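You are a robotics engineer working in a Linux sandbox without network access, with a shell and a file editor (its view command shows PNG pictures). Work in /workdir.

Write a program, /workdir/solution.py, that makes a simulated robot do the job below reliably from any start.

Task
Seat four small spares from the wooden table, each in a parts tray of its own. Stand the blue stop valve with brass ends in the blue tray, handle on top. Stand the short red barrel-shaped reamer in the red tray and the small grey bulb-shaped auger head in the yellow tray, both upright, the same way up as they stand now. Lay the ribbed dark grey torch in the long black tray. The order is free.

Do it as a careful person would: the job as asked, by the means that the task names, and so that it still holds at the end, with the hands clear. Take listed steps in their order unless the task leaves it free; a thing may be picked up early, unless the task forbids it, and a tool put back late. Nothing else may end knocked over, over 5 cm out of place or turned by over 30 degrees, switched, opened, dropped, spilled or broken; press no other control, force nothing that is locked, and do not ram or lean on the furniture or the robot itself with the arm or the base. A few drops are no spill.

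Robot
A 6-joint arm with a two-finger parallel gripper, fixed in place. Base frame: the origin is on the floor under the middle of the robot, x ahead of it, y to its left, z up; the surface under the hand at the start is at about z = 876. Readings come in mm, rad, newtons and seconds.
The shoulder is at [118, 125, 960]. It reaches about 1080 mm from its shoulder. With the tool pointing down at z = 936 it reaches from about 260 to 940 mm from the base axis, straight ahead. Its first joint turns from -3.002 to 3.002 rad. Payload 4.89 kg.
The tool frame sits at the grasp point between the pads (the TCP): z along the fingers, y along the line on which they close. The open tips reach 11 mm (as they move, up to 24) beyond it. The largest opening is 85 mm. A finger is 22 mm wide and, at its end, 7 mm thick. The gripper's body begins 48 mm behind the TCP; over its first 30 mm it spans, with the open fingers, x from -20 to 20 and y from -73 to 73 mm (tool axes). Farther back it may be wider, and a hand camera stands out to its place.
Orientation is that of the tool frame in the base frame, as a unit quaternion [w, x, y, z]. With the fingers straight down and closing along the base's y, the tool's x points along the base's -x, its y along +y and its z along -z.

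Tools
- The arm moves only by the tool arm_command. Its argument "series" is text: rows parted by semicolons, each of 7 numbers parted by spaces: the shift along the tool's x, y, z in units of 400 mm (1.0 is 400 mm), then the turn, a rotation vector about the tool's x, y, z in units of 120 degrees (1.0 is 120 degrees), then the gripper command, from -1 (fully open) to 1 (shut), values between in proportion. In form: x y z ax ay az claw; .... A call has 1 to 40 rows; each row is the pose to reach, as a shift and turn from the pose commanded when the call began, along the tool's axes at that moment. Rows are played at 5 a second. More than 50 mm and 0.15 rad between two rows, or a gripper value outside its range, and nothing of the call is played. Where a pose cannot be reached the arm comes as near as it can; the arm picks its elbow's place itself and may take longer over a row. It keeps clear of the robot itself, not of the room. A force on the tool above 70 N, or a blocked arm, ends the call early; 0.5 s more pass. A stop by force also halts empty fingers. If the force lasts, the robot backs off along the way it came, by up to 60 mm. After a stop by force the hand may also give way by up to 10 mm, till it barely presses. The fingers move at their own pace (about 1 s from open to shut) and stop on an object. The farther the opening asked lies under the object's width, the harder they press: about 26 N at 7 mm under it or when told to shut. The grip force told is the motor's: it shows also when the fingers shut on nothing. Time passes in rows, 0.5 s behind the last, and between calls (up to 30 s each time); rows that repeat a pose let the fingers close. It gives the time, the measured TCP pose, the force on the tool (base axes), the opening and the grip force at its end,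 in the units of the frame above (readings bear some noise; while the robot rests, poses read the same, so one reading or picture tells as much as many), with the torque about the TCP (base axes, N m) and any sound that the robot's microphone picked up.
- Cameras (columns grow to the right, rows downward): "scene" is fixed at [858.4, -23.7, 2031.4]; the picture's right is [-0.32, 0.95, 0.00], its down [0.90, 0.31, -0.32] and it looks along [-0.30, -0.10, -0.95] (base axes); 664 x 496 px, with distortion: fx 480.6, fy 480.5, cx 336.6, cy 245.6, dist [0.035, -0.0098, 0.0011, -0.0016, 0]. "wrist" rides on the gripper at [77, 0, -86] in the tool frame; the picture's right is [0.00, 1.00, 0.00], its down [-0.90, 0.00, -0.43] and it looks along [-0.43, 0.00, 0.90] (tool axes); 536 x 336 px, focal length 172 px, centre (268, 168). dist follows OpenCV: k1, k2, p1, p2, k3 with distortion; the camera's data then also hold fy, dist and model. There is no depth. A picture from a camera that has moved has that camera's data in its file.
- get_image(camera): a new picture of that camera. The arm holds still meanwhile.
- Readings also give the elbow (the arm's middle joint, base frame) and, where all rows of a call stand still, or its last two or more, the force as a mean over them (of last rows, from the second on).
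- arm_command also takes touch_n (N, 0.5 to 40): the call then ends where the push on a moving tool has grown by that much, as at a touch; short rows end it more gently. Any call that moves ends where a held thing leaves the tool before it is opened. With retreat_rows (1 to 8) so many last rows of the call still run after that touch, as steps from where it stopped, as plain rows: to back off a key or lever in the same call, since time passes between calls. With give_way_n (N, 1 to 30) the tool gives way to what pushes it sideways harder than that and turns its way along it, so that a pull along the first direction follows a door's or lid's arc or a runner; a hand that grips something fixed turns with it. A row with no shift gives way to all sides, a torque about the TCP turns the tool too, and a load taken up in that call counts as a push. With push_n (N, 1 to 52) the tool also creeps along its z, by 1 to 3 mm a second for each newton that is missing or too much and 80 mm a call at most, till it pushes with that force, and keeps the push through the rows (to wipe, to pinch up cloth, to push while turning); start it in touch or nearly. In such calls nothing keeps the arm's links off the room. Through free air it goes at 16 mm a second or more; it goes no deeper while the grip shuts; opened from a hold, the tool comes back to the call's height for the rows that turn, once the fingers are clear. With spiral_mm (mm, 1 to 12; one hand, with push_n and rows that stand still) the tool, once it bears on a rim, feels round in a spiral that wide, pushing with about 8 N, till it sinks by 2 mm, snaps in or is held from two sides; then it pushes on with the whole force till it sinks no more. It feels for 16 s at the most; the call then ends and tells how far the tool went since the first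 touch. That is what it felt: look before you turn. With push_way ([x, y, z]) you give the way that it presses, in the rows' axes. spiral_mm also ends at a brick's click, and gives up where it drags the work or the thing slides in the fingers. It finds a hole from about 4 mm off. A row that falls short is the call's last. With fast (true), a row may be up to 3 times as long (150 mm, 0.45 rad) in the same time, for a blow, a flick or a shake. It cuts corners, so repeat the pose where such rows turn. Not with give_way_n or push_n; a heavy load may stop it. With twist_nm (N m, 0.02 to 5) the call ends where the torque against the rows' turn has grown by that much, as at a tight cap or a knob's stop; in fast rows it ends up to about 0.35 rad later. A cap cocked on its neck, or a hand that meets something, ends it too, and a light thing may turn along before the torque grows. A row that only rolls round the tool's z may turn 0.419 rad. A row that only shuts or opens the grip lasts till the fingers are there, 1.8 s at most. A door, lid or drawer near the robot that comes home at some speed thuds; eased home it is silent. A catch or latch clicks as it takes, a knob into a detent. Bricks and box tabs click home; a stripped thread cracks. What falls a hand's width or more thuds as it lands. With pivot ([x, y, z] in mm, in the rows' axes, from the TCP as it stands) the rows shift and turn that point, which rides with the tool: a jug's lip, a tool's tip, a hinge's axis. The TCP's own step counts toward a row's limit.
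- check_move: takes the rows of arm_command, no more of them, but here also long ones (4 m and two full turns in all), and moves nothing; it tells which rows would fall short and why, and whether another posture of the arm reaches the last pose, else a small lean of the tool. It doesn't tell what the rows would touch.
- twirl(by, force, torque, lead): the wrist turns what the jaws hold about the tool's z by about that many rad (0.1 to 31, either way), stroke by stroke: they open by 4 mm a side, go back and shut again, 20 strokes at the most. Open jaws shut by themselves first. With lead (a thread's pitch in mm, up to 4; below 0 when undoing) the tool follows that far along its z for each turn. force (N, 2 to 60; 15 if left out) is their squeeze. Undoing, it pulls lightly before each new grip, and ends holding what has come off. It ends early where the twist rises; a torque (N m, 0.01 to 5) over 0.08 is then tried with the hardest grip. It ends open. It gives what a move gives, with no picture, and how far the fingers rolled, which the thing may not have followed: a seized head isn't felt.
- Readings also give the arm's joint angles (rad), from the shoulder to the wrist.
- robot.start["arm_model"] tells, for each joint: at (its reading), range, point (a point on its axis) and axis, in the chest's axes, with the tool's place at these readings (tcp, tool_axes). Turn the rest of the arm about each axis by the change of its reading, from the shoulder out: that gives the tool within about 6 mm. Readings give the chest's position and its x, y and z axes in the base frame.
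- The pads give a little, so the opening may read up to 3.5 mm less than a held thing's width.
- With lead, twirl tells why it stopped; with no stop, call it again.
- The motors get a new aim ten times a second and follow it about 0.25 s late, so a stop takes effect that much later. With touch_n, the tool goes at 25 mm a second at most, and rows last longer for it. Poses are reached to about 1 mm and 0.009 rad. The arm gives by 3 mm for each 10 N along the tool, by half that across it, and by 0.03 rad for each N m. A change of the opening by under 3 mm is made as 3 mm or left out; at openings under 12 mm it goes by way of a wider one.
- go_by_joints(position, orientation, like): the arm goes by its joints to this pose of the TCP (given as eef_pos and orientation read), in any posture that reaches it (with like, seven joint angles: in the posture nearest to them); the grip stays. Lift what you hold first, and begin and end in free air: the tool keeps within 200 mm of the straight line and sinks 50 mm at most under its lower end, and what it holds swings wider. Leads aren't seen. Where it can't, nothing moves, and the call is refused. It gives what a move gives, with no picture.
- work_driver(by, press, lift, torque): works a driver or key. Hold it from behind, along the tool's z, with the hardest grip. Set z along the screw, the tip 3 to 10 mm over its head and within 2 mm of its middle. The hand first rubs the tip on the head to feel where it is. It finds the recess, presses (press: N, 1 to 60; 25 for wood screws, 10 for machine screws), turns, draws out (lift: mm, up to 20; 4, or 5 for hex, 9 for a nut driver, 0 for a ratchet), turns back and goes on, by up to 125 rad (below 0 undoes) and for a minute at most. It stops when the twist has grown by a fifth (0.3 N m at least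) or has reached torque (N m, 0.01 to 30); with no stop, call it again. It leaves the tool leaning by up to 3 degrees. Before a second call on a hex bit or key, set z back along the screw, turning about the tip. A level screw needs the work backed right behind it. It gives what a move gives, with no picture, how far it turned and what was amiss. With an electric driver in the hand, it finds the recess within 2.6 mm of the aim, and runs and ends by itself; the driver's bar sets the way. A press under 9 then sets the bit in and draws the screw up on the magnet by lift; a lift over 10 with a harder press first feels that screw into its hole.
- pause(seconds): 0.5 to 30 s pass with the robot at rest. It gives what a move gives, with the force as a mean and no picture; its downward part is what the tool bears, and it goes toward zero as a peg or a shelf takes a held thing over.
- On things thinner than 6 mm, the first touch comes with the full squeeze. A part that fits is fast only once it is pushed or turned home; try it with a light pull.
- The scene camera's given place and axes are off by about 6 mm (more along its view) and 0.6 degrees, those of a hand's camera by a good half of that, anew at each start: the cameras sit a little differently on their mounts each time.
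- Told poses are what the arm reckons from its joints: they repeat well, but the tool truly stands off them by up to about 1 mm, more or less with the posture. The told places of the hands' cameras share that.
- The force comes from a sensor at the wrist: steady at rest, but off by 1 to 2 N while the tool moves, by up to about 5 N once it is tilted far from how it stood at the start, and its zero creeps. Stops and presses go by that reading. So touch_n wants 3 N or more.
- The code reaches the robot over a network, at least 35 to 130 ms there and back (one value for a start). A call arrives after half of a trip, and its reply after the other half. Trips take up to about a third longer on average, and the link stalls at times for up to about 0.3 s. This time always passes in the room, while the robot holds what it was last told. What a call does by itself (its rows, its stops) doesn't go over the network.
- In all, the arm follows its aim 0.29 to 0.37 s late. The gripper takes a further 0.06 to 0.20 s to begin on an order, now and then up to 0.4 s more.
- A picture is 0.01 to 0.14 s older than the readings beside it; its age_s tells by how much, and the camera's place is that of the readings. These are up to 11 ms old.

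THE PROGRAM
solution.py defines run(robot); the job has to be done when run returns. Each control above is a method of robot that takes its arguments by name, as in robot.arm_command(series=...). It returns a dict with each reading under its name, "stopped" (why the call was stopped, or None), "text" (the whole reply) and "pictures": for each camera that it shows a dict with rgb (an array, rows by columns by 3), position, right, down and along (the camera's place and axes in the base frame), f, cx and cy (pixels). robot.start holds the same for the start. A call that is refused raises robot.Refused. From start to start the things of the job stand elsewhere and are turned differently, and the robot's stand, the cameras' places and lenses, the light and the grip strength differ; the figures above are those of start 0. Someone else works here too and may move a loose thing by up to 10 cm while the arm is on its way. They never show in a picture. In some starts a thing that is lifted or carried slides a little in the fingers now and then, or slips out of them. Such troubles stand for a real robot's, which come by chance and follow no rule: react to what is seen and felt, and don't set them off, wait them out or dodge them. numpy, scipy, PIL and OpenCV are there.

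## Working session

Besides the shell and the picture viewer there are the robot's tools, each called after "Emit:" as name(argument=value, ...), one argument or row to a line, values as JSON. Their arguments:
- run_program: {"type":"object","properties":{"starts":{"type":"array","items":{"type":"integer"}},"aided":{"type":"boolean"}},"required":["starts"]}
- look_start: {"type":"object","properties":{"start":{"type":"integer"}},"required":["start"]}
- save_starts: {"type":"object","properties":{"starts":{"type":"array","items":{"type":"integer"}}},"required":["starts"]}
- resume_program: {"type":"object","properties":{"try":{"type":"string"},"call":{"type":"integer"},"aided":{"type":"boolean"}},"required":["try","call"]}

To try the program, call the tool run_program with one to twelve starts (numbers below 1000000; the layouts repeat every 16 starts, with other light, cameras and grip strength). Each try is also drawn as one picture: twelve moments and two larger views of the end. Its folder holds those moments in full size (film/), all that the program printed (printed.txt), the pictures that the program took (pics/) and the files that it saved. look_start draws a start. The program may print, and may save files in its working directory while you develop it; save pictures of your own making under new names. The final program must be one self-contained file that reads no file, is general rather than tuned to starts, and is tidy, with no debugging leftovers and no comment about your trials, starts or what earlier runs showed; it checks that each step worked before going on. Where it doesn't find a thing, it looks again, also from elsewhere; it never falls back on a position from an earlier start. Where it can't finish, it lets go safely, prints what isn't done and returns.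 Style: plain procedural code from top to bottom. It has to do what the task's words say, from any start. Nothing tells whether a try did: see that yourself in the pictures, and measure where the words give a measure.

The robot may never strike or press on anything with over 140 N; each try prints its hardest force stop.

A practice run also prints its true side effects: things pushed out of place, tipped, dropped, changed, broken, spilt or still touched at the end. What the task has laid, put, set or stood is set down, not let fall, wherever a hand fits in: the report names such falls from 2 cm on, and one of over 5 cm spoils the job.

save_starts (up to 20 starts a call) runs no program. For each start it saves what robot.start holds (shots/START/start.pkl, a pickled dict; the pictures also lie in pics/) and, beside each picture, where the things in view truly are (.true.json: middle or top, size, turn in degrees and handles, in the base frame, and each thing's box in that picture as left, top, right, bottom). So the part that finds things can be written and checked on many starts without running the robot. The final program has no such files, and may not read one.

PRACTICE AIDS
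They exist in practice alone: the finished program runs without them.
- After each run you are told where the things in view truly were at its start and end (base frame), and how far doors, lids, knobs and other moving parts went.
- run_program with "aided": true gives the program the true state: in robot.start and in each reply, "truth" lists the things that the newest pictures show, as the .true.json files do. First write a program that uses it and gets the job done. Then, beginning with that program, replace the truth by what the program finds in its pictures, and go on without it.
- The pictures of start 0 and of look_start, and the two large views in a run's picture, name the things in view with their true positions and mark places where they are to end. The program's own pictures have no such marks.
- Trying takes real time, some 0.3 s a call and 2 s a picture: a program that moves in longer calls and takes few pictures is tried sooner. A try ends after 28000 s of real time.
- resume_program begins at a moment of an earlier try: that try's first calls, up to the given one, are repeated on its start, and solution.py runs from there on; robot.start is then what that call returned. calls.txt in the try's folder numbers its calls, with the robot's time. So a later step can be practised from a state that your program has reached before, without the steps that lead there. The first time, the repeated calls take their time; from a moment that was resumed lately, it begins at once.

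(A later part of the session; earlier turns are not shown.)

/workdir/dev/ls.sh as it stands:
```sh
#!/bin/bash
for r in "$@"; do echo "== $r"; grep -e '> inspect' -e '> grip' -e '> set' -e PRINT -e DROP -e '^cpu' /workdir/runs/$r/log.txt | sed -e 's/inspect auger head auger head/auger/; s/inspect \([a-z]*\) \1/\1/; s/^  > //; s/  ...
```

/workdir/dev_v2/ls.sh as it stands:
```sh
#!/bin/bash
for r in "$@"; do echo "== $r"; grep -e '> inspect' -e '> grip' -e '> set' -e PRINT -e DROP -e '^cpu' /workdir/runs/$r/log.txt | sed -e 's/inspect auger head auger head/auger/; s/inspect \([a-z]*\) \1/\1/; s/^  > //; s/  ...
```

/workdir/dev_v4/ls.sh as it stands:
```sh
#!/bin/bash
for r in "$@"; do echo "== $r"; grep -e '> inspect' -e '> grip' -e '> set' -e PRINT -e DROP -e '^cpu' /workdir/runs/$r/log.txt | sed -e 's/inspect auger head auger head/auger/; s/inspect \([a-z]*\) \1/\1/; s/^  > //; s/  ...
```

Emit:
run_program(
  starts=[40,41,42,43,44,45,46,47,48,50],
  aided=true,
)

```text
start 40: the program ran to its end; ended at 473 s after 180 calls; force stops 0; side effects: spare bulb head tipped; spare bulb head was dropped, not set down; blue stop valve was dropped, not set down; blue stop valve was let fall 12 cm into its place; auger head was let fall 14 cm into its place; picture: runs/017_start40/film.png
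truly, at the start (base frame, mm): blue stop valve middle [915.0, -100.0, 908.0], turned -90.0 degrees; 25 mm weld cap bin top [420.0, -130.0, 880.0], turned -90.0 degrees; hand reamer middle [876.0, 77.0, 901.0], turned -125.0 degrees; 25 mm weld bend bin top [420.0, 110.0, 880.0], turned -90.0 degrees; auger head middle [624.0, -45.0, 910.0], turned -52.0 degrees; 15 mm brass cap bin top [670.0, -370.0, 880.0], turned -90.0 degrees; inspection torch middle [713.0, -588.0, 895.0], turned -130.0 degrees; black accessory tray top [430.0, -450.0, 912.0], turned -90.0 degrees; twenty-five mm weld bend bin middle [420.0, 110.0, 926.0], turned -90.0 degrees; battery pack middle [492.0, 464.0, 970.0], turned -114.0 degrees; leaflet middle [645.0, 155.0, 876.0], its own corners [[569.0, 32.0, 876.0], [729.0, 38.0, 876.0], [721.0, 278.0, 876.0], [561.0, 272.0, 876.0]], 100% lying open; cordless deburrer middle [515.0, 516.0, 919.0], turned -114.0 degrees; cordless deburrer trigger middle [526.0, 540.0, 956.0], slid to -0.0 (shut 0.0, open 5.0)
truly, at the end (base frame, mm): blue stop valve middle [388.0, -111.0, 912.0], turned -129.0 degrees; 25 mm weld cap bin top [416.0, -130.0, 880.0], turned -90.0 degrees; hand reamer middle [403.0, 117.0, 905.0], turned -144.0 degrees; 25 mm weld bend bin top [420.0, 110.0, 880.0], turned -90.0 degrees; auger head middle [597.0, -425.0, 896.0], turned -11.0 degrees; 15 mm brass cap bin top [670.0, -369.0, 880.0], turned -90.0 degrees; inspection torch middle [429.0, -448.0, 931.0], turned -127.0 degrees; black accessory tray top [430.0, -450.0, 912.0], turned -90.0 degrees; black accessory tray middle [430.0, -450.0, 918.0], turned -90.0 degrees; coiled test lead middle [623.0, -674.0, 878.0]; fifteen mm brass cap bin middle [670.0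, -369.0, 926.0], turned -90.0 degrees; battery tester test key middle [627.0, -785.0, 943.0], slid to -0.0 (shut 0.0, open 5.0); stop valve knob middle [388.0, -111.0, 958.0], turned to 0.1 degrees (shut 0.0, open 90.0); twenty-five mm weld cap bin middle [416.0, -130.0, 926.0], turned -90.0 degrees; drain gun trigger middle [813.0, -635.0, 976.0], slid to -0.0 (shut 0.0, open 5.0)
truly, parts that move: cordless deburrer trigger slides from 0 (shut) to 5 (open) mm: -0 at the start, -0 to -0 on the way, -0 at the end; pipe wrench hook jaw slides from -18 (shut) to 20 (open) mm: 0 at the start, 0 to 0 on the way, 0 at the end; drain gun trigger slides from 0 (shut) to 5 (open) mm: -0 at the start, -0 to -0 on the way, -0 at the end; drain gun drum turns from 0 (shut) to 360 (open) degrees: -0 at the start, -0 to -0 on the way, -0 at the end; battery tester test key slides from 0 (shut) to 5 (open) mm: -0 at the start, -0 to -0 on the way, -0 at the end; stop valve knob turns from 0 (shut) to 90 (open) degrees: 0 at the start, 0 to 0.3 on the way, 0.1 at the end; hand tube bender arm turns from 0 (shut) to 170 (open) degrees: 0 at the start, 0 to 0 on the way, 0 at the end; black listening case right latch turns from 0 (shut) to 170 (open) degrees: 170 at the start, 170 to 170 on the way, 170 at the end
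auger head: it slipped out of the fingers
auger head: there is no room for the fingers left
valve: it slipped out of the fingers
reamer: it slipped out of the fingers
torch: it slipped out of the fingers
torch: it slipped out of the fingers
Not done: auger head

start 41: the program ran to its end; ended at 781 s after 329 calls; force stops 0; side effects: blue stop valve was dropped, not set down; blue stop valve was let fall 10 cm into its place; picture: runs/017_start41/film.png
truly, at the start (base frame, mm): blue stop valve middle [876.0, -66.0, 908.0], turned 79.0 degrees; 25 mm weld cap bin top [420.0, -130.0, 880.0], turned -90.0 degrees; hand reamer middle [911.0, 177.0, 901.0], turned 1.0 degrees; 25 mm weld bend bin top [420.0, 110.0, 880.0], turned -90.0 degrees; auger head middle [688.0, -27.0, 910.0], turned -160.0 degrees; 15 mm brass cap bin top [670.0, -370.0, 880.0], turned -90.0 degrees; inspection torch middle [713.0, -588.0, 895.0], turned -130.0 degrees; black accessory tray top [430.0, -450.0, 912.0], turned -90.0 degrees; twenty-five mm weld cap bin middle [420.0, -130.0, 926.0], turned -90.0 degrees; fifteen mm brass cap bin middle [670.0, -370.0, 926.0], turned -90.0 degrees; twenty-five mm weld bend bin middle [420.0, 110.0, 926.0], turned -90.0 degrees; strap wrench middle [795.0, -121.0, 890.0], turned -94.0 degrees; stop valve knob middle [876.0, -66.0, 954.0], turned to 0.0 degrees (shut 0.0, open 90.0)
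truly, at the end (base frame, mm): blue stop valve middle [591.0, -88.0, 908.0], turned 49.0 degrees; 25 mm weld cap bin top [418.0, -126.0, 880.0], turned -90.0 degrees; hand reamer middle [424.0, 119.0, 905.0], turned -8.0 degrees; 25 mm weld bend bin top [420.0, 110.0, 880.0], turned -90.0 degrees; auger head middle [671.0, -373.0, 914.0], turned -173.0 degrees; 15 mm brass cap bin top [670.0, -371.0, 880.0], turned -90.0 degrees; inspection torch middle [430.0, -452.0, 931.0], turned 69.0 degrees; black accessory tray top [430.0, -450.0, 912.0], turned -90.0 degrees; black accessory tray middle [430.0, -450.0, 918.0], turned -90.0 degrees; fifteen mm brass cap bin middle [670.0, -371.0, 926.0], turned -90.0 degrees; twenty-five mm weld cap bin middle [418.0, -126.0, 926.0], turned -90.0 degrees; stop valve knob middle [591.0, -88.0, 954.0], turned to 44.7 degrees (shut 0.0, open 90.0); coiled test lead middle [623.0, -674.0, 878.0]; drain gun trigger middle [813.0, -635.0, 976.0], slid to -0.0 (shut 0.0, open 5.0)
truly, parts that move: stop valve knob turns from 0 (shut) to 90 (open) degrees: 0 at the start, 0 to 47.8 on the way, 44.7 at the end; pipe wrench hook jaw slides from -18 (shut) to 20 (open) mm: 0 at the start, 0 to 0 on the way, 0 at the end; drain gun trigger slides from 0 (shut) to 5 (open) mm: -0 at the start, -0 to -0 on the way, -0 at the end; drain gun drum turns from 0 (shut) to 360 (open) degrees: -0 at the start, -0 to -0 on the way, -0 at the end; battery tester test key slides from 0 (shut) to 5 (open) mm: -0 at the start, -0 to -0 on the way, -0 at the end; hand tube bender arm turns from 0 (shut) to 170 (open) degrees: 0 at the start, 0 to 0 on the way, 0 at the end; black listening case right latch turns from 0 (shut) to 170 (open) degrees: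 170 at the start, 170 to 170 on the way, 170 at the end; aluminium pipe wrench hook jaw slides from -24 (shut) to 28 (open) mm: 0 at the start, 0 to 0 on the way, 0 at the end
auger head: it slipped out of the fingers
auger head: it slid in the fingers
auger head: it slipped out of the fingers
auger head: it slid in the fingers
auger head: it slipped out of the fingers
auger head: it slipped out of the fingers
valve: it slipped out of the fingers
valve: it touched something on its way down
valve: the hand touched something on its way down
valve: the fingers did not close on it
valve: the fingers did not close on it
valve: the fingers did not close on it
valve: the fingers did not close on it
valve: the fingers did not close on it
valve: there is no time left
reamer: it slipped out of the fingers
reamer: it slipped out of the fingers
torch: it slipped out of the fingers
Not done: valve

start 42: the program ran to its end; ended at 598 s after 227 calls; force stops 0; side effects: spare bulb head was dropped, not set down; blue stop valve was dropped, not set down; spout reamer was dropped, not set down; blue stop valve was let fall 11 cm into its place; hand reamer was let fall 11 cm into its place; auger head was let fall 12 cm into its place; picture: runs/017_start42/film.png
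truly, at the start (base frame, mm): blue stop valve middle [886.0, -93.0, 908.0], turned 109.0 degrees; 25 mm weld cap bin top [420.0, -130.0, 880.0], turned -90.0 degrees; hand reamer middle [863.0, 54.0, 901.0], turned 88.0 degrees; 25 mm weld bend bin top [420.0, 110.0, 880.0], turned -90.0 degrees; auger head middle [701.0, -97.0, 910.0], turned -25.0 degrees; 15 mm brass cap bin top [670.0, -370.0, 880.0], turned -90.0 degrees; inspection torch middle [713.0, -588.0, 895.0], turned -130.0 degrees; black accessory tray top [430.0, -450.0, 912.0], turned -90.0 degrees; black accessory tray middle [430.0, -450.0, 918.0], turned -90.0 degrees; twenty-five mm weld cap bin middle [420.0, -130.0, 926.0], turned -90.0 degrees
truly, at the end (base frame, mm): blue stop valve middle [419.0, -133.0, 912.0], turned 112.0 degrees; hand reamer middle [450.0, 77.0, 905.0], turned 62.0 degrees; 25 mm weld bend bin top [420.0, 110.0, 880.0], turned -90.0 degrees; auger head middle [653.0, -390.0, 914.0], turned 66.0 degrees; 15 mm brass cap bin top [644.0, -374.0, 880.0], turned -90.0 degrees; inspection torch middle [427.0, -444.0, 931.0], turned -97.0 degrees; black accessory tray top [429.0, -450.0, 912.0], turned -90.0 degrees; black accessory tray middle [429.0, -450.0, 918.0], turned -90.0 degrees; fifteen mm brass cap bin middle [644.0, -374.0, 926.0], turned -90.0 degrees; stop valve knob middle [419.0, -133.0, 958.0], turned to 0.0 degrees (shut 0.0, open 90.0); twenty-five mm weld cap bin middle [420.0, -130.0, 926.0], turned -90.0 degrees; coiled test lead middle [623.0, -674.0, 878.0]
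truly, parts that move: stop valve knob turns from 0 (shut) to 90 (open) degrees: -0 at the start, -0 to -0 on the way, 0 at the end; pipe wrench hook jaw slides from -18 (shut) to 20 (open) mm: 0 at the start, 0 to 0 on the way, 0 at the end; black listening case right latch turns from 0 (shut) to 170 (open) degrees: 170 at the start, 170 to 170 on the way, 170 at the end; aluminium pipe wrench hook jaw slides from -24 (shut) to 28 (open) mm: 0 at the start, 0 to 0 on the way, 0 at the end; hand tube bender arm turns from 0 (shut) to 170 (open) degrees: 0 at the start, 0 to 0 on the way, 0 at the end; drain gun drum turns from 0 (shut) to 360 (open) degrees: -0 at the start, -0 to -0 on the way, -0 at the end; drain gun trigger slides from 0 (shut) to 5 (open) mm: -0 at the start, -0 to -0 on the way, -0 at the end; battery tester test key slides from 0 (shut) to 5 (open) mm: -0 at the start, -0 to -0 on the way, -0 at the end
auger head: it slipped out of the fingers
auger head: it slipped out of the fingers
auger head: it is no longer where it was seen
valve: it slipped out of the fingers
reamer: it slipped out of the fingers
torch: it slipped out of the fingers
torch: it slipped out of the fingers
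All four parts are seated.

start 43: the program ran to its end; ended at 685 s after 270 calls; force stops 0; side effects: hand lamp was dropped, not set down; inspection torch was let fall 12 cm into its place; picture: runs/017_start43/film.png
truly, at the start (base frame, mm): blue stop valve middle [914.0, -18.0, 908.0], turned -89.0 degrees; 25 mm weld cap bin top [420.0, -130.0, 880.0], turned -90.0 degrees; hand reamer middle [866.0, 247.0, 901.0], turned -1.0 degrees; 25 mm weld bend bin top [420.0, 110.0, 880.0], turned -90.0 degrees; auger head middle [698.0, -31.0, 910.0], turned 46.0 degrees; 15 mm brass cap bin top [670.0, -370.0, 880.0], turned -90.0 degrees; inspection torch middle [713.0, -588.0, 895.0], turned -130.0 degrees; black accessory tray top [430.0, -450.0, 912.0], turned -90.0 degrees; twenty-five mm weld bend bin middle [420.0, 110.0, 926.0], turned -90.0 degrees; leaflet middle [645.0, 155.0, 876.0], its own corners [[569.0, 32.0, 876.0], [729.0, 38.0, 876.0], [721.0, 278.0, 876.0], [561.0, 272.0, 876.0]], 100% lying open; battery pack middle [492.0, 464.0, 970.0], turned -114.0 degrees; pipe wrench middle [787.0, 149.0, 887.0], turned -82.0 degrees; twenty-five mm weld cap bin middle [420.0, -130.0, 926.0], turned -90.0 degrees; cordless deburrer middle [515.0, 516.0, 919.0], turned -114.0 degrees; pipe wrench hook jaw middle [809.0, 39.0, 887.0], slid to 0.0 (shut -18.0, open 20.0); cordless deburrer trigger middle [526.0, 540.0, 956.0], slid to -0.0 (shut 0.0, open 5.0)
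truly, at the end (base frame, mm): blue stop valve middle [430.0, -132.0, 912.0], turned 97.0 degrees; 25 mm weld cap bin top [420.0, -130.0, 880.0], turned -90.0 degrees; hand reamer middle [429.0, 107.0, 905.0], turned -19.0 degrees; 25 mm weld bend bin top [420.0, 110.0, 880.0], turned -90.0 degrees; auger head middle [677.0, -378.0, 914.0], turned 157.0 degrees; 15 mm brass cap bin top [670.0, -370.0, 880.0], turned -90.0 degrees; inspection torch middle [429.0, -449.0, 931.0], turned -117.0 degrees; black accessory tray top [430.0, -450.0, 912.0], turned -90.0 degrees; black accessory tray middle [430.0, -450.0, 918.0], turned -90.0 degrees; stop valve knob middle [430.0, -132.0, 958.0], turned to 2.5 degrees (shut 0.0, open 90.0); fifteen mm brass cap bin middle [670.0, -370.0, 926.0], turned -90.0 degrees; twenty-five mm weld cap bin middle [420.0, -130.0, 926.0], turned -90.0 degrees; coiled test lead middle [623.0, -674.0, 878.0]
truly, parts that move: pipe wrench hook jaw slides from -18 (shut) to 20 (open) mm: 0 at the start, 0 to 0 on the way, 0 at the end; cordless deburrer trigger slides from 0 (shut) to 5 (open) mm: -0 at the start, -0 to -0 on the way, -0 at the end; drain gun trigger slides from 0 (shut) to 5 (open) mm: -0 at the start, -0 to -0 on the way, -0 at the end; drain gun drum turns from 0 (shut) to 360 (open) degrees: -0 at the start, -0 to -0 on the way, -0 at the end; battery tester test key slides from 0 (shut) to 5 (open) mm: -0 at the start, -0 to -0 on the way, -0 at the end; stop valve knob turns from 0 (shut) to 90 (open) degrees: -0 at the start, -0 to 6.5 on the way, 2.5 at the end; hand tube bender arm turns from 0 (shut) to 170 (open) degrees: 0 at the start, 0 to 0 on the way, 0 at the end; black listening case right latch turns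 from 0 (shut) to 170 (open) degrees: 170 at the start, 170 to 170 on the way, 170 at the end
auger head: it slipped out of the fingers
valve: it slipped out of the fingers
valve: it slipped out of the fingers
valve: it slipped out of the fingers
valve: it slipped out of the fingers
reamer: it slipped out of the fingers
reamer: it slipped out of the fingers
reamer: it slipped out of the fingers
torch: it slipped out of the fingers
All four parts are seated.

start 44: the program ran to its end; ended at 682 s after 259 calls; force stops 0; side effects: hand lamp was dropped, not set down; blue stop valve was dropped, not set down; blue stop valve was let fall 12 cm into its place; inspection torch was let fall 13 cm into its place; picture: runs/017_start44/film.png
truly, at the start (base frame, mm): blue stop valve middle [888.0, -67.0, 908.0], turned 53.0 degrees; 25 mm weld cap bin top [420.0, -130.0, 880.0], turned -90.0 degrees; hand reamer middle [873.0, 57.0, 901.0], turned 171.0 degrees; 25 mm weld bend bin top [420.0, 110.0, 880.0], turned -90.0 degrees; auger head middle [635.0, -33.0, 910.0], turned 157.0 degrees; 15 mm brass cap bin top [670.0, -370.0, 880.0], turned -90.0 degrees; inspection torch middle [713.0, -588.0, 895.0], turned -130.0 degrees; black accessory tray top [430.0, -450.0, 912.0], turned -90.0 degrees; twenty-five mm weld bend bin middle [420.0, 110.0, 926.0], turned -90.0 degrees; battery pack middle [492.0, 464.0, 970.0], turned -114.0 degrees; cordless deburrer middle [515.0, 516.0, 919.0], turned -114.0 degrees; leaflet middle [645.0, 155.0, 876.0], its own corners [[569.0, 32.0, 876.0], [729.0, 38.0, 876.0], [721.0, 278.0, 876.0], [561.0, 272.0, 876.0]], 100% lying open; cordless deburrer trigger middle [526.0, 540.0, 956.0], slid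 to -0.0 (shut 0.0, open 5.0)
truly, at the end (base frame, mm): blue stop valve middle [445.0, -86.0, 912.0], turned 142.0 degrees; 25 mm weld cap bin top [422.0, -123.0, 880.0], turned -89.0 degrees; hand reamer middle [428.0, 102.0, 905.0], turned -154.0 degrees; 25 mm weld bend bin top [420.0, 110.0, 880.0], turned -90.0 degrees; auger head middle [684.0, -365.0, 914.0], turned 73.0 degrees; 15 mm brass cap bin top [670.0, -370.0, 880.0], turned -90.0 degrees; inspection torch middle [580.0, -537.0, 931.0], turned 146.0 degrees; black accessory tray top [429.0, -450.0, 912.0], turned -90.0 degrees; black listening case right latch middle [857.0, 364.0, 932.0], turned to 170.0 degrees (shut 0.0, open 170.0); battery pack middle [492.0, 464.0, 970.0], turned -114.0 degrees; contact microphone middle [970.0, 380.0, 993.0], turned -90.0 degrees; cordless deburrer trigger middle [526.0, 540.0, 956.0], slid to -0.0 (shut 0.0, open 5.0); leaflet middle [647.0, 132.0, 876.0], its own corners [[600.0, -4.0, 876.0], [755.0, 36.0, 877.0], [695.0, 268.0, 876.0], [540.0, 228.0, 876.0]], 100% lying open; cordless deburrer middle [515.0, 516.0, 919.0], turned -114.0 degrees; pipe wrench middle [787.0, 149.0, 887.0], turned -82.0 degrees; deburring cone middle [568.0, 635.0, 918.0], turned to -0.0 degrees (shut 0.0, open 360.0)
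truly, parts that move: cordless deburrer trigger slides from 0 (shut) to 5 (open) mm: -0 at the start, -0 to -0 on the way, -0 at the end; pipe wrench hook jaw slides from -18 (shut) to 20 (open) mm: 0 at the start, 0 to 0 on the way, 0 at the end; stop valve knob turns from 0 (shut) to 90 (open) degrees: 0 at the start, 0 to 0.1 on the way, 0 at the end; drain gun trigger slides from 0 (shut) to 5 (open) mm: -0 at the start, -0 to -0 on the way, -0 at the end; drain gun drum turns from 0 (shut) to 360 (open) degrees: -0 at the start, -0 to -0 on the way, -0 at the end; battery tester test key slides from 0 (shut) to 5 (open) mm: -0 at the start, -0 to -0 on the way, -0 at the end; hand tube bender arm turns from 0 (shut) to 170 (open) degrees: 0 at the start, 0 to 0 on the way, 0 at the end; black listening case right latch turns from 0 (shut) to 170 (open) degrees: 170 at the start, 170 to 170 on the way, 170 at the end
auger head: it slid in the fingers
valve: it slipped out of the fingers
valve: it slipped out of the fingers
valve: it slipped out of the fingers
reamer: it slipped out of the fingers
torch: it slipped out of the fingers
torch: it or its tray was not found
Not done: torch

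start 45: the program ran to its end; ended at 489 s after 184 calls; force stops 0; side effects: hand lamp was dropped, not set down; spare bulb head was dropped, not set down; blue stop valve was dropped, not set down; inspection torch was let fall 12 cm into its place; picture: runs/017_start45/film.png
truly, at the start (base frame, mm): blue stop valve middle [880.0, 43.0, 908.0], turned -83.0 degrees; 25 mm weld cap bin top [420.0, -130.0, 880.0], turned -90.0 degrees; hand reamer middle [972.0, 227.0, 901.0], turned 108.0 degrees; 25 mm weld bend bin top [420.0, 110.0, 880.0], turned -90.0 degrees; auger head middle [559.0, -113.0, 910.0], turned -9.0 degrees; 15 mm brass cap bin top [670.0, -370.0, 880.0], turned -90.0 degrees; inspection torch middle [713.0, -588.0, 895.0], turned -130.0 degrees; black accessory tray top [430.0, -450.0, 912.0], turned -90.0 degrees; twenty-five mm weld bend bin middle [420.0, 110.0, 926.0], turned -90.0 degrees; battery pack middle [492.0, 464.0, 970.0], turned -114.0 degrees; leaflet middle [645.0, 155.0, 876.0], its own corners [[569.0, 32.0, 876.0], [729.0, 38.0, 876.0], [721.0, 278.0, 876.0], [561.0, 272.0, 876.0]], 100% lying open
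truly, at the end (base frame, mm): blue stop valve middle [446.0, -89.0, 912.0], turned -39.0 degrees; 25 mm weld cap bin top [417.0, -130.0, 880.0], turned -89.0 degrees; hand reamer middle [409.0, 111.0, 905.0], turned 167.0 degrees; 25 mm weld bend bin top [420.0, 110.0, 880.0], turned -90.0 degrees; auger head middle [668.0, -373.0, 914.0], turned -13.0 degrees; 15 mm brass cap bin top [670.0, -372.0, 880.0], turned -90.0 degrees; inspection torch middle [429.0, -449.0, 931.0], turned -131.0 degrees; black accessory tray top [430.0, -450.0, 912.0], turned -90.0 degrees; black accessory tray middle [430.0, -450.0, 918.0], turned -90.0 degrees; fifteen mm brass cap bin middle [670.0, -372.0, 926.0], turned -90.0 degrees; coiled test lead middle [623.0, -674.0, 878.0]; twenty-five mm weld cap bin middle [417.0, -130.0, 926.0], turned -89.0 degrees; stop valve knob middle [446.0, -89.0, 958.0], turned to 0.2 degrees (shut 0.0, open 90.0); battery tester test key middle [627.0, -785.0, 943.0], slid to -0.0 (shut 0.0, open 5.0)
truly, parts that move: pipe wrench hook jaw slides from -18 (shut) to 20 (open) mm: 0 at the start, 0 to 0 on the way, 0 at the end; stop valve knob turns from 0 (shut) to 90 (open) degrees: 0 at the start, 0 to 0.2 on the way, 0.2 at the end; drain gun trigger slides from 0 (shut) to 5 (open) mm: -0 at the start, -0 to -0 on the way, -0 at the end; drain gun drum turns from 0 (shut) to 360 (open) degrees: -0 at the start, -0 to -0 on the way, -0 at the end; battery tester test key slides from 0 (shut) to 5 (open) mm: -0 at the start, -0 to -0 on the way, -0 at the end; steel tool box right latch turns from 0 (shut) to 170 (open) degrees: 170 at the start, 170 to 170 on the way, 170 at the end; hand tube bender arm turns from 0 (shut) to 170 (open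) degrees: 0 at the start, 0 to 0 on the way, 0 at the end; black listening case right latch turns from 0 (shut) to 170 (open) degrees: 170 at the start, 170 to 170 on the way, 170 at the end
auger head: it slipped out of the fingers
valve: it slipped out of the fingers
valve: it slipped out of the fingers
reamer: it slipped out of the fingers
torch: it slipped out of the fingers
All four parts are seated.

start 46: the program ran to its end; ended at 602 s after 224 calls; force stops 0; side effects: blue stop valve tipped; spout reamer was dropped, not set down; hand reamer was let fall 13 cm into its place; picture: runs/017_start46/film.png
truly, at the start (base frame, mm): blue stop valve middle [904.0, -60.0, 908.0], turned -118.0 degrees; 25 mm weld cap bin top [420.0, -130.0, 880.0], turned -90.0 degrees; hand reamer middle [896.0, 75.0, 901.0], turned 148.0 degrees; 25 mm weld bend bin top [420.0, 110.0, 880.0], turned -90.0 degrees; auger head middle [673.0, -44.0, 910.0], turned -169.0 degrees; 15 mm brass cap bin top [670.0, -370.0, 880.0], turned -90.0 degrees; inspection torch middle [713.0, -588.0, 895.0], turned -130.0 degrees; black accessory tray top [430.0, -450.0, 912.0], turned -90.0 degrees; twenty-five mm weld bend bin middle [420.0, 110.0, 926.0], turned -90.0 degrees; twenty-five mm weld cap bin middle [420.0, -130.0, 926.0], turned -90.0 degrees; leaflet middle [645.0, 155.0, 876.0], its own corners [[569.0, 32.0, 876.0], [729.0, 38.0, 876.0], [721.0, 278.0, 876.0], [561.0, 272.0, 876.0]], 100% lying open
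truly, at the end (base frame, mm): blue stop valve middle [649.0, 128.0, 897.0], turned 41.0 degrees; 25 mm weld cap bin top [425.0, -146.0, 880.0], turned -89.0 degrees; hand reamer middle [409.0, 108.0, 905.0], turned 100.0 degrees; 25 mm weld bend bin top [420.0, 110.0, 880.0], turned -90.0 degrees; auger head middle [670.0, -348.0, 914.0], turned 168.0 degrees; 15 mm brass cap bin top [670.0, -370.0, 880.0], turned -90.0 degrees; inspection torch middle [431.0, -447.0, 931.0], turned -131.0 degrees; black accessory tray top [430.0, -450.0, 912.0], turned -90.0 degrees; black accessory tray middle [430.0, -450.0, 918.0], turned -90.0 degrees; fifteen mm brass cap bin middle [670.0, -370.0, 926.0], turned -90.0 degrees; twenty-five mm weld cap bin middle [425.0, -146.0, 926.0], turned -89.0 degrees; coiled test lead middle [623.0, -674.0, 878.0]; battery tester test key middle [627.0, -785.0, 943.0], slid to -0.0 (shut 0.0, open 5.0)
truly, parts that move: pipe wrench hook jaw slides from -18 (shut) to 20 (open) mm: 0 at the start, 0 to 0 on the way, 0 at the end; drain gun trigger slides from 0 (shut) to 5 (open) mm: -0 at the start, -0 to -0 on the way, -0 at the end; drain gun drum turns from 0 (shut) to 360 (open) degrees: -0 at the start, -0 to -0 on the way, -0 at the end; steel tool box left latch turns from 0 (shut) to 170 (open) degrees: 170 at the start, 170 to 170 on the way, 170 at the end; stop valve knob turns from 0 (shut) to 90 (open) degrees: 0 at the start, 0 to 3.9 on the way, 3.5 at the end; hand tube bender arm turns from 0 (shut) to 170 (open) degrees: 0 at the start, 0 to 0 on the way, 0 at the end; black listening case right latch turns from 0 (shut) to 170 (open) degrees: 170 at the start, 170 to 170 on the way, 170 at the end; aluminium pipe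 wrench hook jaw slides from -24 (shut) to 28 (open) mm: 0 at the start, 0 to 0 on the way, 0 at the end
auger head: it slipped out of the fingers
valve: it slipped out of the fingers
valve: it slipped out of the fingers
valve: it is no longer where it was seen
valve: the fingers did not close on it
valve: the fingers did not close on it
valve: it slipped out of the fingers
valve: there is no time left
reamer: it slipped out of the fingers
Not done: valve

start 47: the program ran to its end; ended at 526 s after 195 calls; force stops 0; side effects: hand lamp was dropped, not set down; inspection torch was let fall 10 cm into its place; picture: runs/017_start47/film.png
truly, at the start (base frame, mm): blue stop valve middle [872.0, 16.0, 908.0], turned 92.0 degrees; 25 mm weld cap bin top [420.0, -80.0, 880.0], turned -90.0 degrees; hand reamer middle [886.0, 129.0, 901.0], turned 102.0 degrees; 25 mm weld bend bin top [420.0, 160.0, 880.0], turned -90.0 degrees; auger head middle [615.0, -52.0, 910.0], turned 67.0 degrees; 15 mm brass cap bin top [670.0, -320.0, 880.0], turned -90.0 degrees; inspection torch middle [713.0, -538.0, 895.0], turned -130.0 degrees; black accessory tray top [430.0, -400.0, 912.0], turned -90.0 degrees; twenty-five mm weld cap bin middle [420.0, -80.0, 926.0], turned -90.0 degrees; black accessory tray middle [430.0, -400.0, 918.0], turned -90.0 degrees; fifteen mm brass cap bin middle [670.0, -320.0, 926.0], turned -90.0 degrees; twenty-five mm weld bend bin middle [420.0, 160.0, 926.0], turned -90.0 degrees
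truly, at the end (base frame, mm): blue stop valve middle [447.0, -56.0, 912.0], turned 133.0 degrees; 25 mm weld cap bin top [420.0, -80.0, 880.0], turned -90.0 degrees; hand reamer middle [416.0, 152.0, 905.0], turned 118.0 degrees; 25 mm weld bend bin top [417.0, 162.0, 880.0], turned -90.0 degrees; auger head middle [668.0, -319.0, 914.0], turned 52.0 degrees; 15 mm brass cap bin top [670.0, -320.0, 880.0], turned -90.0 degrees; inspection torch middle [430.0, -397.0, 931.0], turned -112.0 degrees; black accessory tray top [430.0, -400.0, 912.0], turned -90.0 degrees; black accessory tray middle [430.0, -400.0, 918.0], turned -90.0 degrees; fifteen mm brass cap bin middle [670.0, -320.0, 926.0], turned -90.0 degrees; coiled test lead middle [623.0, -624.0, 878.0]; battery tester test key middle [627.0, -735.0, 943.0], slid to -0.0 (shut 0.0, open 5.0); stop valve knob middle [447.0, -56.0, 958.0], turned to 0.4 degrees (shut 0.0, open 90.0); twenty-five mm weld cap bin middle [420.0, -80.0, 926.0], turned -90.0 degrees
truly, parts that move: pipe wrench hook jaw slides from -18 (shut) to 20 (open) mm: 0 at the start, 0 to 0 on the way, 0 at the end; stop valve knob turns from 0 (shut) to 90 (open) degrees: 0 at the start, 0 to 0.4 on the way, 0.4 at the end; drain gun trigger slides from 0 (shut) to 5 (open) mm: -0 at the start, -0 to -0 on the way, -0 at the end; battery tester test key slides from 0 (shut) to 5 (open) mm: -0 at the start, -0 to -0 on the way, -0 at the end; drain gun drum turns from 0 (shut) to 360 (open) degrees: -0 at the start, -0 to -0 on the way, -0 at the end; steel tool box right latch turns from 0 (shut) to 170 (open) degrees: 170 at the start, 170 to 170 on the way, 170 at the end; hand tube bender arm turns from 0 (shut) to 170 (open) degrees: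 0 at the start, 0 to 0 on the way, 0 at the end; black listening case right latch turns from 0 (shut) to 170 (open) degrees: 170 at the start, 170 to 170 on the way, 170 at the end
valve: it slipped out of the fingers
valve: the fingers did not close on it
valve: it slipped out of the fingers
reamer: it slipped out of the fingers
torch: it slipped out of the fingers
All four parts are seated.

start 48: the program ran to its end; ended at 709 s after 251 calls; force stops 0; side effects: blue stop valve tipped; stock bin was pushed out of place; blue stop valve was dropped, not set down; hand lamp was dropped, not set down; blue stop valve was let fall 14 cm into its place; inspection torch was let fall 13 cm into its place; picture: runs/017_start48/film.png
truly, at the start (base frame, mm): blue stop valve middle [915.0, -100.0, 908.0], turned -90.0 degrees; 25 mm weld cap bin top [420.0, -130.0, 880.0], turned -90.0 degrees; hand reamer middle [894.0, 3.0, 901.0], turned -25.0 degrees; 25 mm weld bend bin top [420.0, 110.0, 880.0], turned -90.0 degrees; auger head middle [641.0, -216.0, 910.0], turned 165.0 degrees; 15 mm brass cap bin top [670.0, -370.0, 880.0], turned -90.0 degrees; inspection torch middle [713.0, -588.0, 895.0], turned -130.0 degrees; black accessory tray top [430.0, -450.0, 912.0], turned -90.0 degrees; black accessory tray middle [430.0, -450.0, 918.0], turned -90.0 degrees
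truly, at the end (base frame, mm): blue stop valve middle [603.0, -105.0, 923.0], turned 40.0 degrees; 25 mm weld cap bin top [440.0, -69.0, 880.0], turned -67.0 degrees; hand reamer middle [401.0, 148.0, 905.0], turned -22.0 degrees; 25 mm weld bend bin top [411.0, 151.0, 880.0], turned -81.0 degrees; auger head middle [684.0, -380.0, 914.0], turned 138.0 degrees; 15 mm brass cap bin top [672.0, -375.0, 880.0], turned -89.0 degrees; inspection torch middle [431.0, -445.0, 931.0], turned -141.0 degrees; black accessory tray top [430.0, -450.0, 912.0], turned -90.0 degrees; black accessory tray middle [430.0, -450.0, 918.0], turned -90.0 degrees; fifteen mm brass cap bin middle [672.0, -375.0, 926.0], turned -89.0 degrees; stop valve knob middle [598.0, -148.0, 907.0], turned to 0.0 degrees (shut 0.0, open 90.0); coiled test lead middle [623.0, -674.0, 878.0]; drain gun trigger middle [813.0, -635.0, 976.0], slid to -0.0 (shut 0.0, open 5.0); twenty-five mm weld cap bin middle [440.0, -69.0, 926.0], turned -67.0 degrees; battery tester test key middle [627.0, -785.0, 943.0], slid to -0.0 (shut 0.0, open 5.0)
truly, parts that move: pipe wrench hook jaw slides from -18 (shut) to 20 (open) mm: 0 at the start, 0 to 0 on the way, 0 at the end; stop valve knob turns from 0 (shut) to 90 (open) degrees: 0 at the start, 0 to 0.1 on the way, 0 at the end; black listening case right latch turns from 0 (shut) to 170 (open) degrees: 170 at the start, 170 to 170 on the way, 170 at the end; aluminium pipe wrench hook jaw slides from -24 (shut) to 28 (open) mm: 0 at the start, 0 to 0 on the way, 0 at the end; hand tube bender arm turns from 0 (shut) to 170 (open) degrees: 0 at the start, 0 to 0 on the way, 0 at the end; drain gun drum turns from 0 (shut) to 360 (open) degrees: -0 at the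 start, -0 to -0 on the way, -0 at the end; drain gun trigger slides from 0 (shut) to 5 (open) mm: -0 at the start, -0 to -0 on the way, -0 at the end; battery tester test key slides from 0 (shut) to 5 (open) mm: -0 at the start, -0 to -0 on the way, -0 at the end
auger head: it slipped out of the fingers
auger head: the hand touched something on its way down
valve: it slipped out of the fingers
valve: it slipped out of the fingers
valve: the fingers did not close on it
valve: it is no longer where it was seen
valve: there is no time left
reamer: it slipped out of the fingers
torch: it slipped out of the fingers
Not done: valve

start 50: the program ran to its end; ended at 544 s after 207 calls; force stops 0; side effects: none; picture: runs/017_start50/film.png
truly, at the start (base frame, mm): blue stop valve middle [695.0, -125.0, 908.0], turned -101.0 degrees; 25 mm weld cap bin top [420.0, -80.0, 880.0], turned -90.0 degrees; hand reamer middle [871.0, 128.0, 901.0], turned 158.0 degrees; 25 mm weld bend bin top [420.0, 160.0, 880.0], turned -90.0 degrees; auger head middle [560.0, -152.0, 910.0], turned 13.0 degrees; 15 mm brass cap bin top [670.0, -320.0, 880.0], turned -90.0 degrees; inspection torch middle [713.0, -538.0, 895.0], turned -130.0 degrees; black accessory tray top [430.0, -400.0, 912.0], turned -90.0 degrees; twenty-five mm weld bend bin middle [420.0, 160.0, 926.0], turned -90.0 degrees; stop valve knob middle [695.0, -125.0, 954.0], turned to 0.0 degrees (shut 0.0, open 90.0); twenty-five mm weld cap bin middle [420.0, -80.0, 926.0], turned -90.0 degrees; leaflet middle [645.0, 205.0, 876.0], its own corners [[569.0, 82.0, 876.0], [729.0, 88.0, 876.0], [721.0, 328.0, 876.0], [561.0, 322.0, 876.0]], 100% lying open; pipe wrench hook jaw middle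 [809.0, 89.0, 887.0], slid to 0.0 (shut -18.0, open 20.0); pipe wrench middle [787.0, 199.0, 887.0], turned -82.0 degrees; strap wrench middle [795.0, -71.0, 890.0], turned -94.0 degrees
truly, at the end (base frame, mm): blue stop valve middle [418.0, -81.0, 912.0], turned -108.0 degrees; 25 mm weld cap bin top [420.0, -80.0, 880.0], turned -90.0 degrees; hand reamer middle [420.0, 161.0, 905.0], turned 140.0 degrees; 25 mm weld bend bin top [420.0, 160.0, 880.0], turned -90.0 degrees; auger head middle [695.0, -318.0, 914.0], turned 38.0 degrees; 15 mm brass cap bin top [669.0, -317.0, 880.0], turned -91.0 degrees; inspection torch middle [428.0, -402.0, 931.0], turned -49.0 degrees; black accessory tray top [429.0, -400.0, 912.0], turned -90.0 degrees; black accessory tray middle [429.0, -400.0, 918.0], turned -90.0 degrees; fifteen mm brass cap bin middle [669.0, -317.0, 926.0], turned -91.0 degrees; coiled test lead middle [623.0, -624.0, 878.0]; battery tester test key middle [627.0, -735.0, 943.0], slid to -0.0 (shut 0.0, open 5.0); stop valve knob middle [418.0, -81.0, 958.0], turned to 0.1 degrees (shut 0.0, open 90.0); drain gun trigger middle [813.0, -585.0, 976.0], slid to -0.0 (shut 0.0, open 5.0); twenty-five mm weld cap bin middle [420.0, -80.0, 926.0], turned -90.0 degrees
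truly, parts that move: stop valve knob turns from 0 (shut) to 90 (open) degrees: 0 at the start, 0 to 0.1 on the way, 0.1 at the end; pipe wrench hook jaw slides from -18 (shut) to 20 (open) mm: 0 at the start, 0 to 0 on the way, 0 at the end; drain gun trigger slides from 0 (shut) to 5 (open) mm: -0 at the start, -0 to -0 on the way, -0 at the end; battery tester test key slides from 0 (shut) to 5 (open) mm: -0 at the start, -0 to -0 on the way, -0 at the end; drain gun drum turns from 0 (shut) to 360 (open) degrees: -0 at the start, -0 to -0 on the way, -0 at the end; steel tool box right latch turns from 0 (shut) to 170 (open) degrees: 170 at the start, 170 to 170 on the way, 170 at the end; hand tube bender arm turns from 0 (shut) to 170 (open) degrees: 0 at the start, 0 to 0 on the way, 0 at the end; black listening case right latch turns from 0 (shut) to 170 (open) degrees: 170 at the start, 170 to 170 on the way, 170 at the end
auger head: it slipped out of the fingers
auger head: it is no longer where it was seen
reamer: it slipped out of the fingers
reamer: it is no longer where it was seen
torch: it slipped out of the fingers
All four parts are seated.
```

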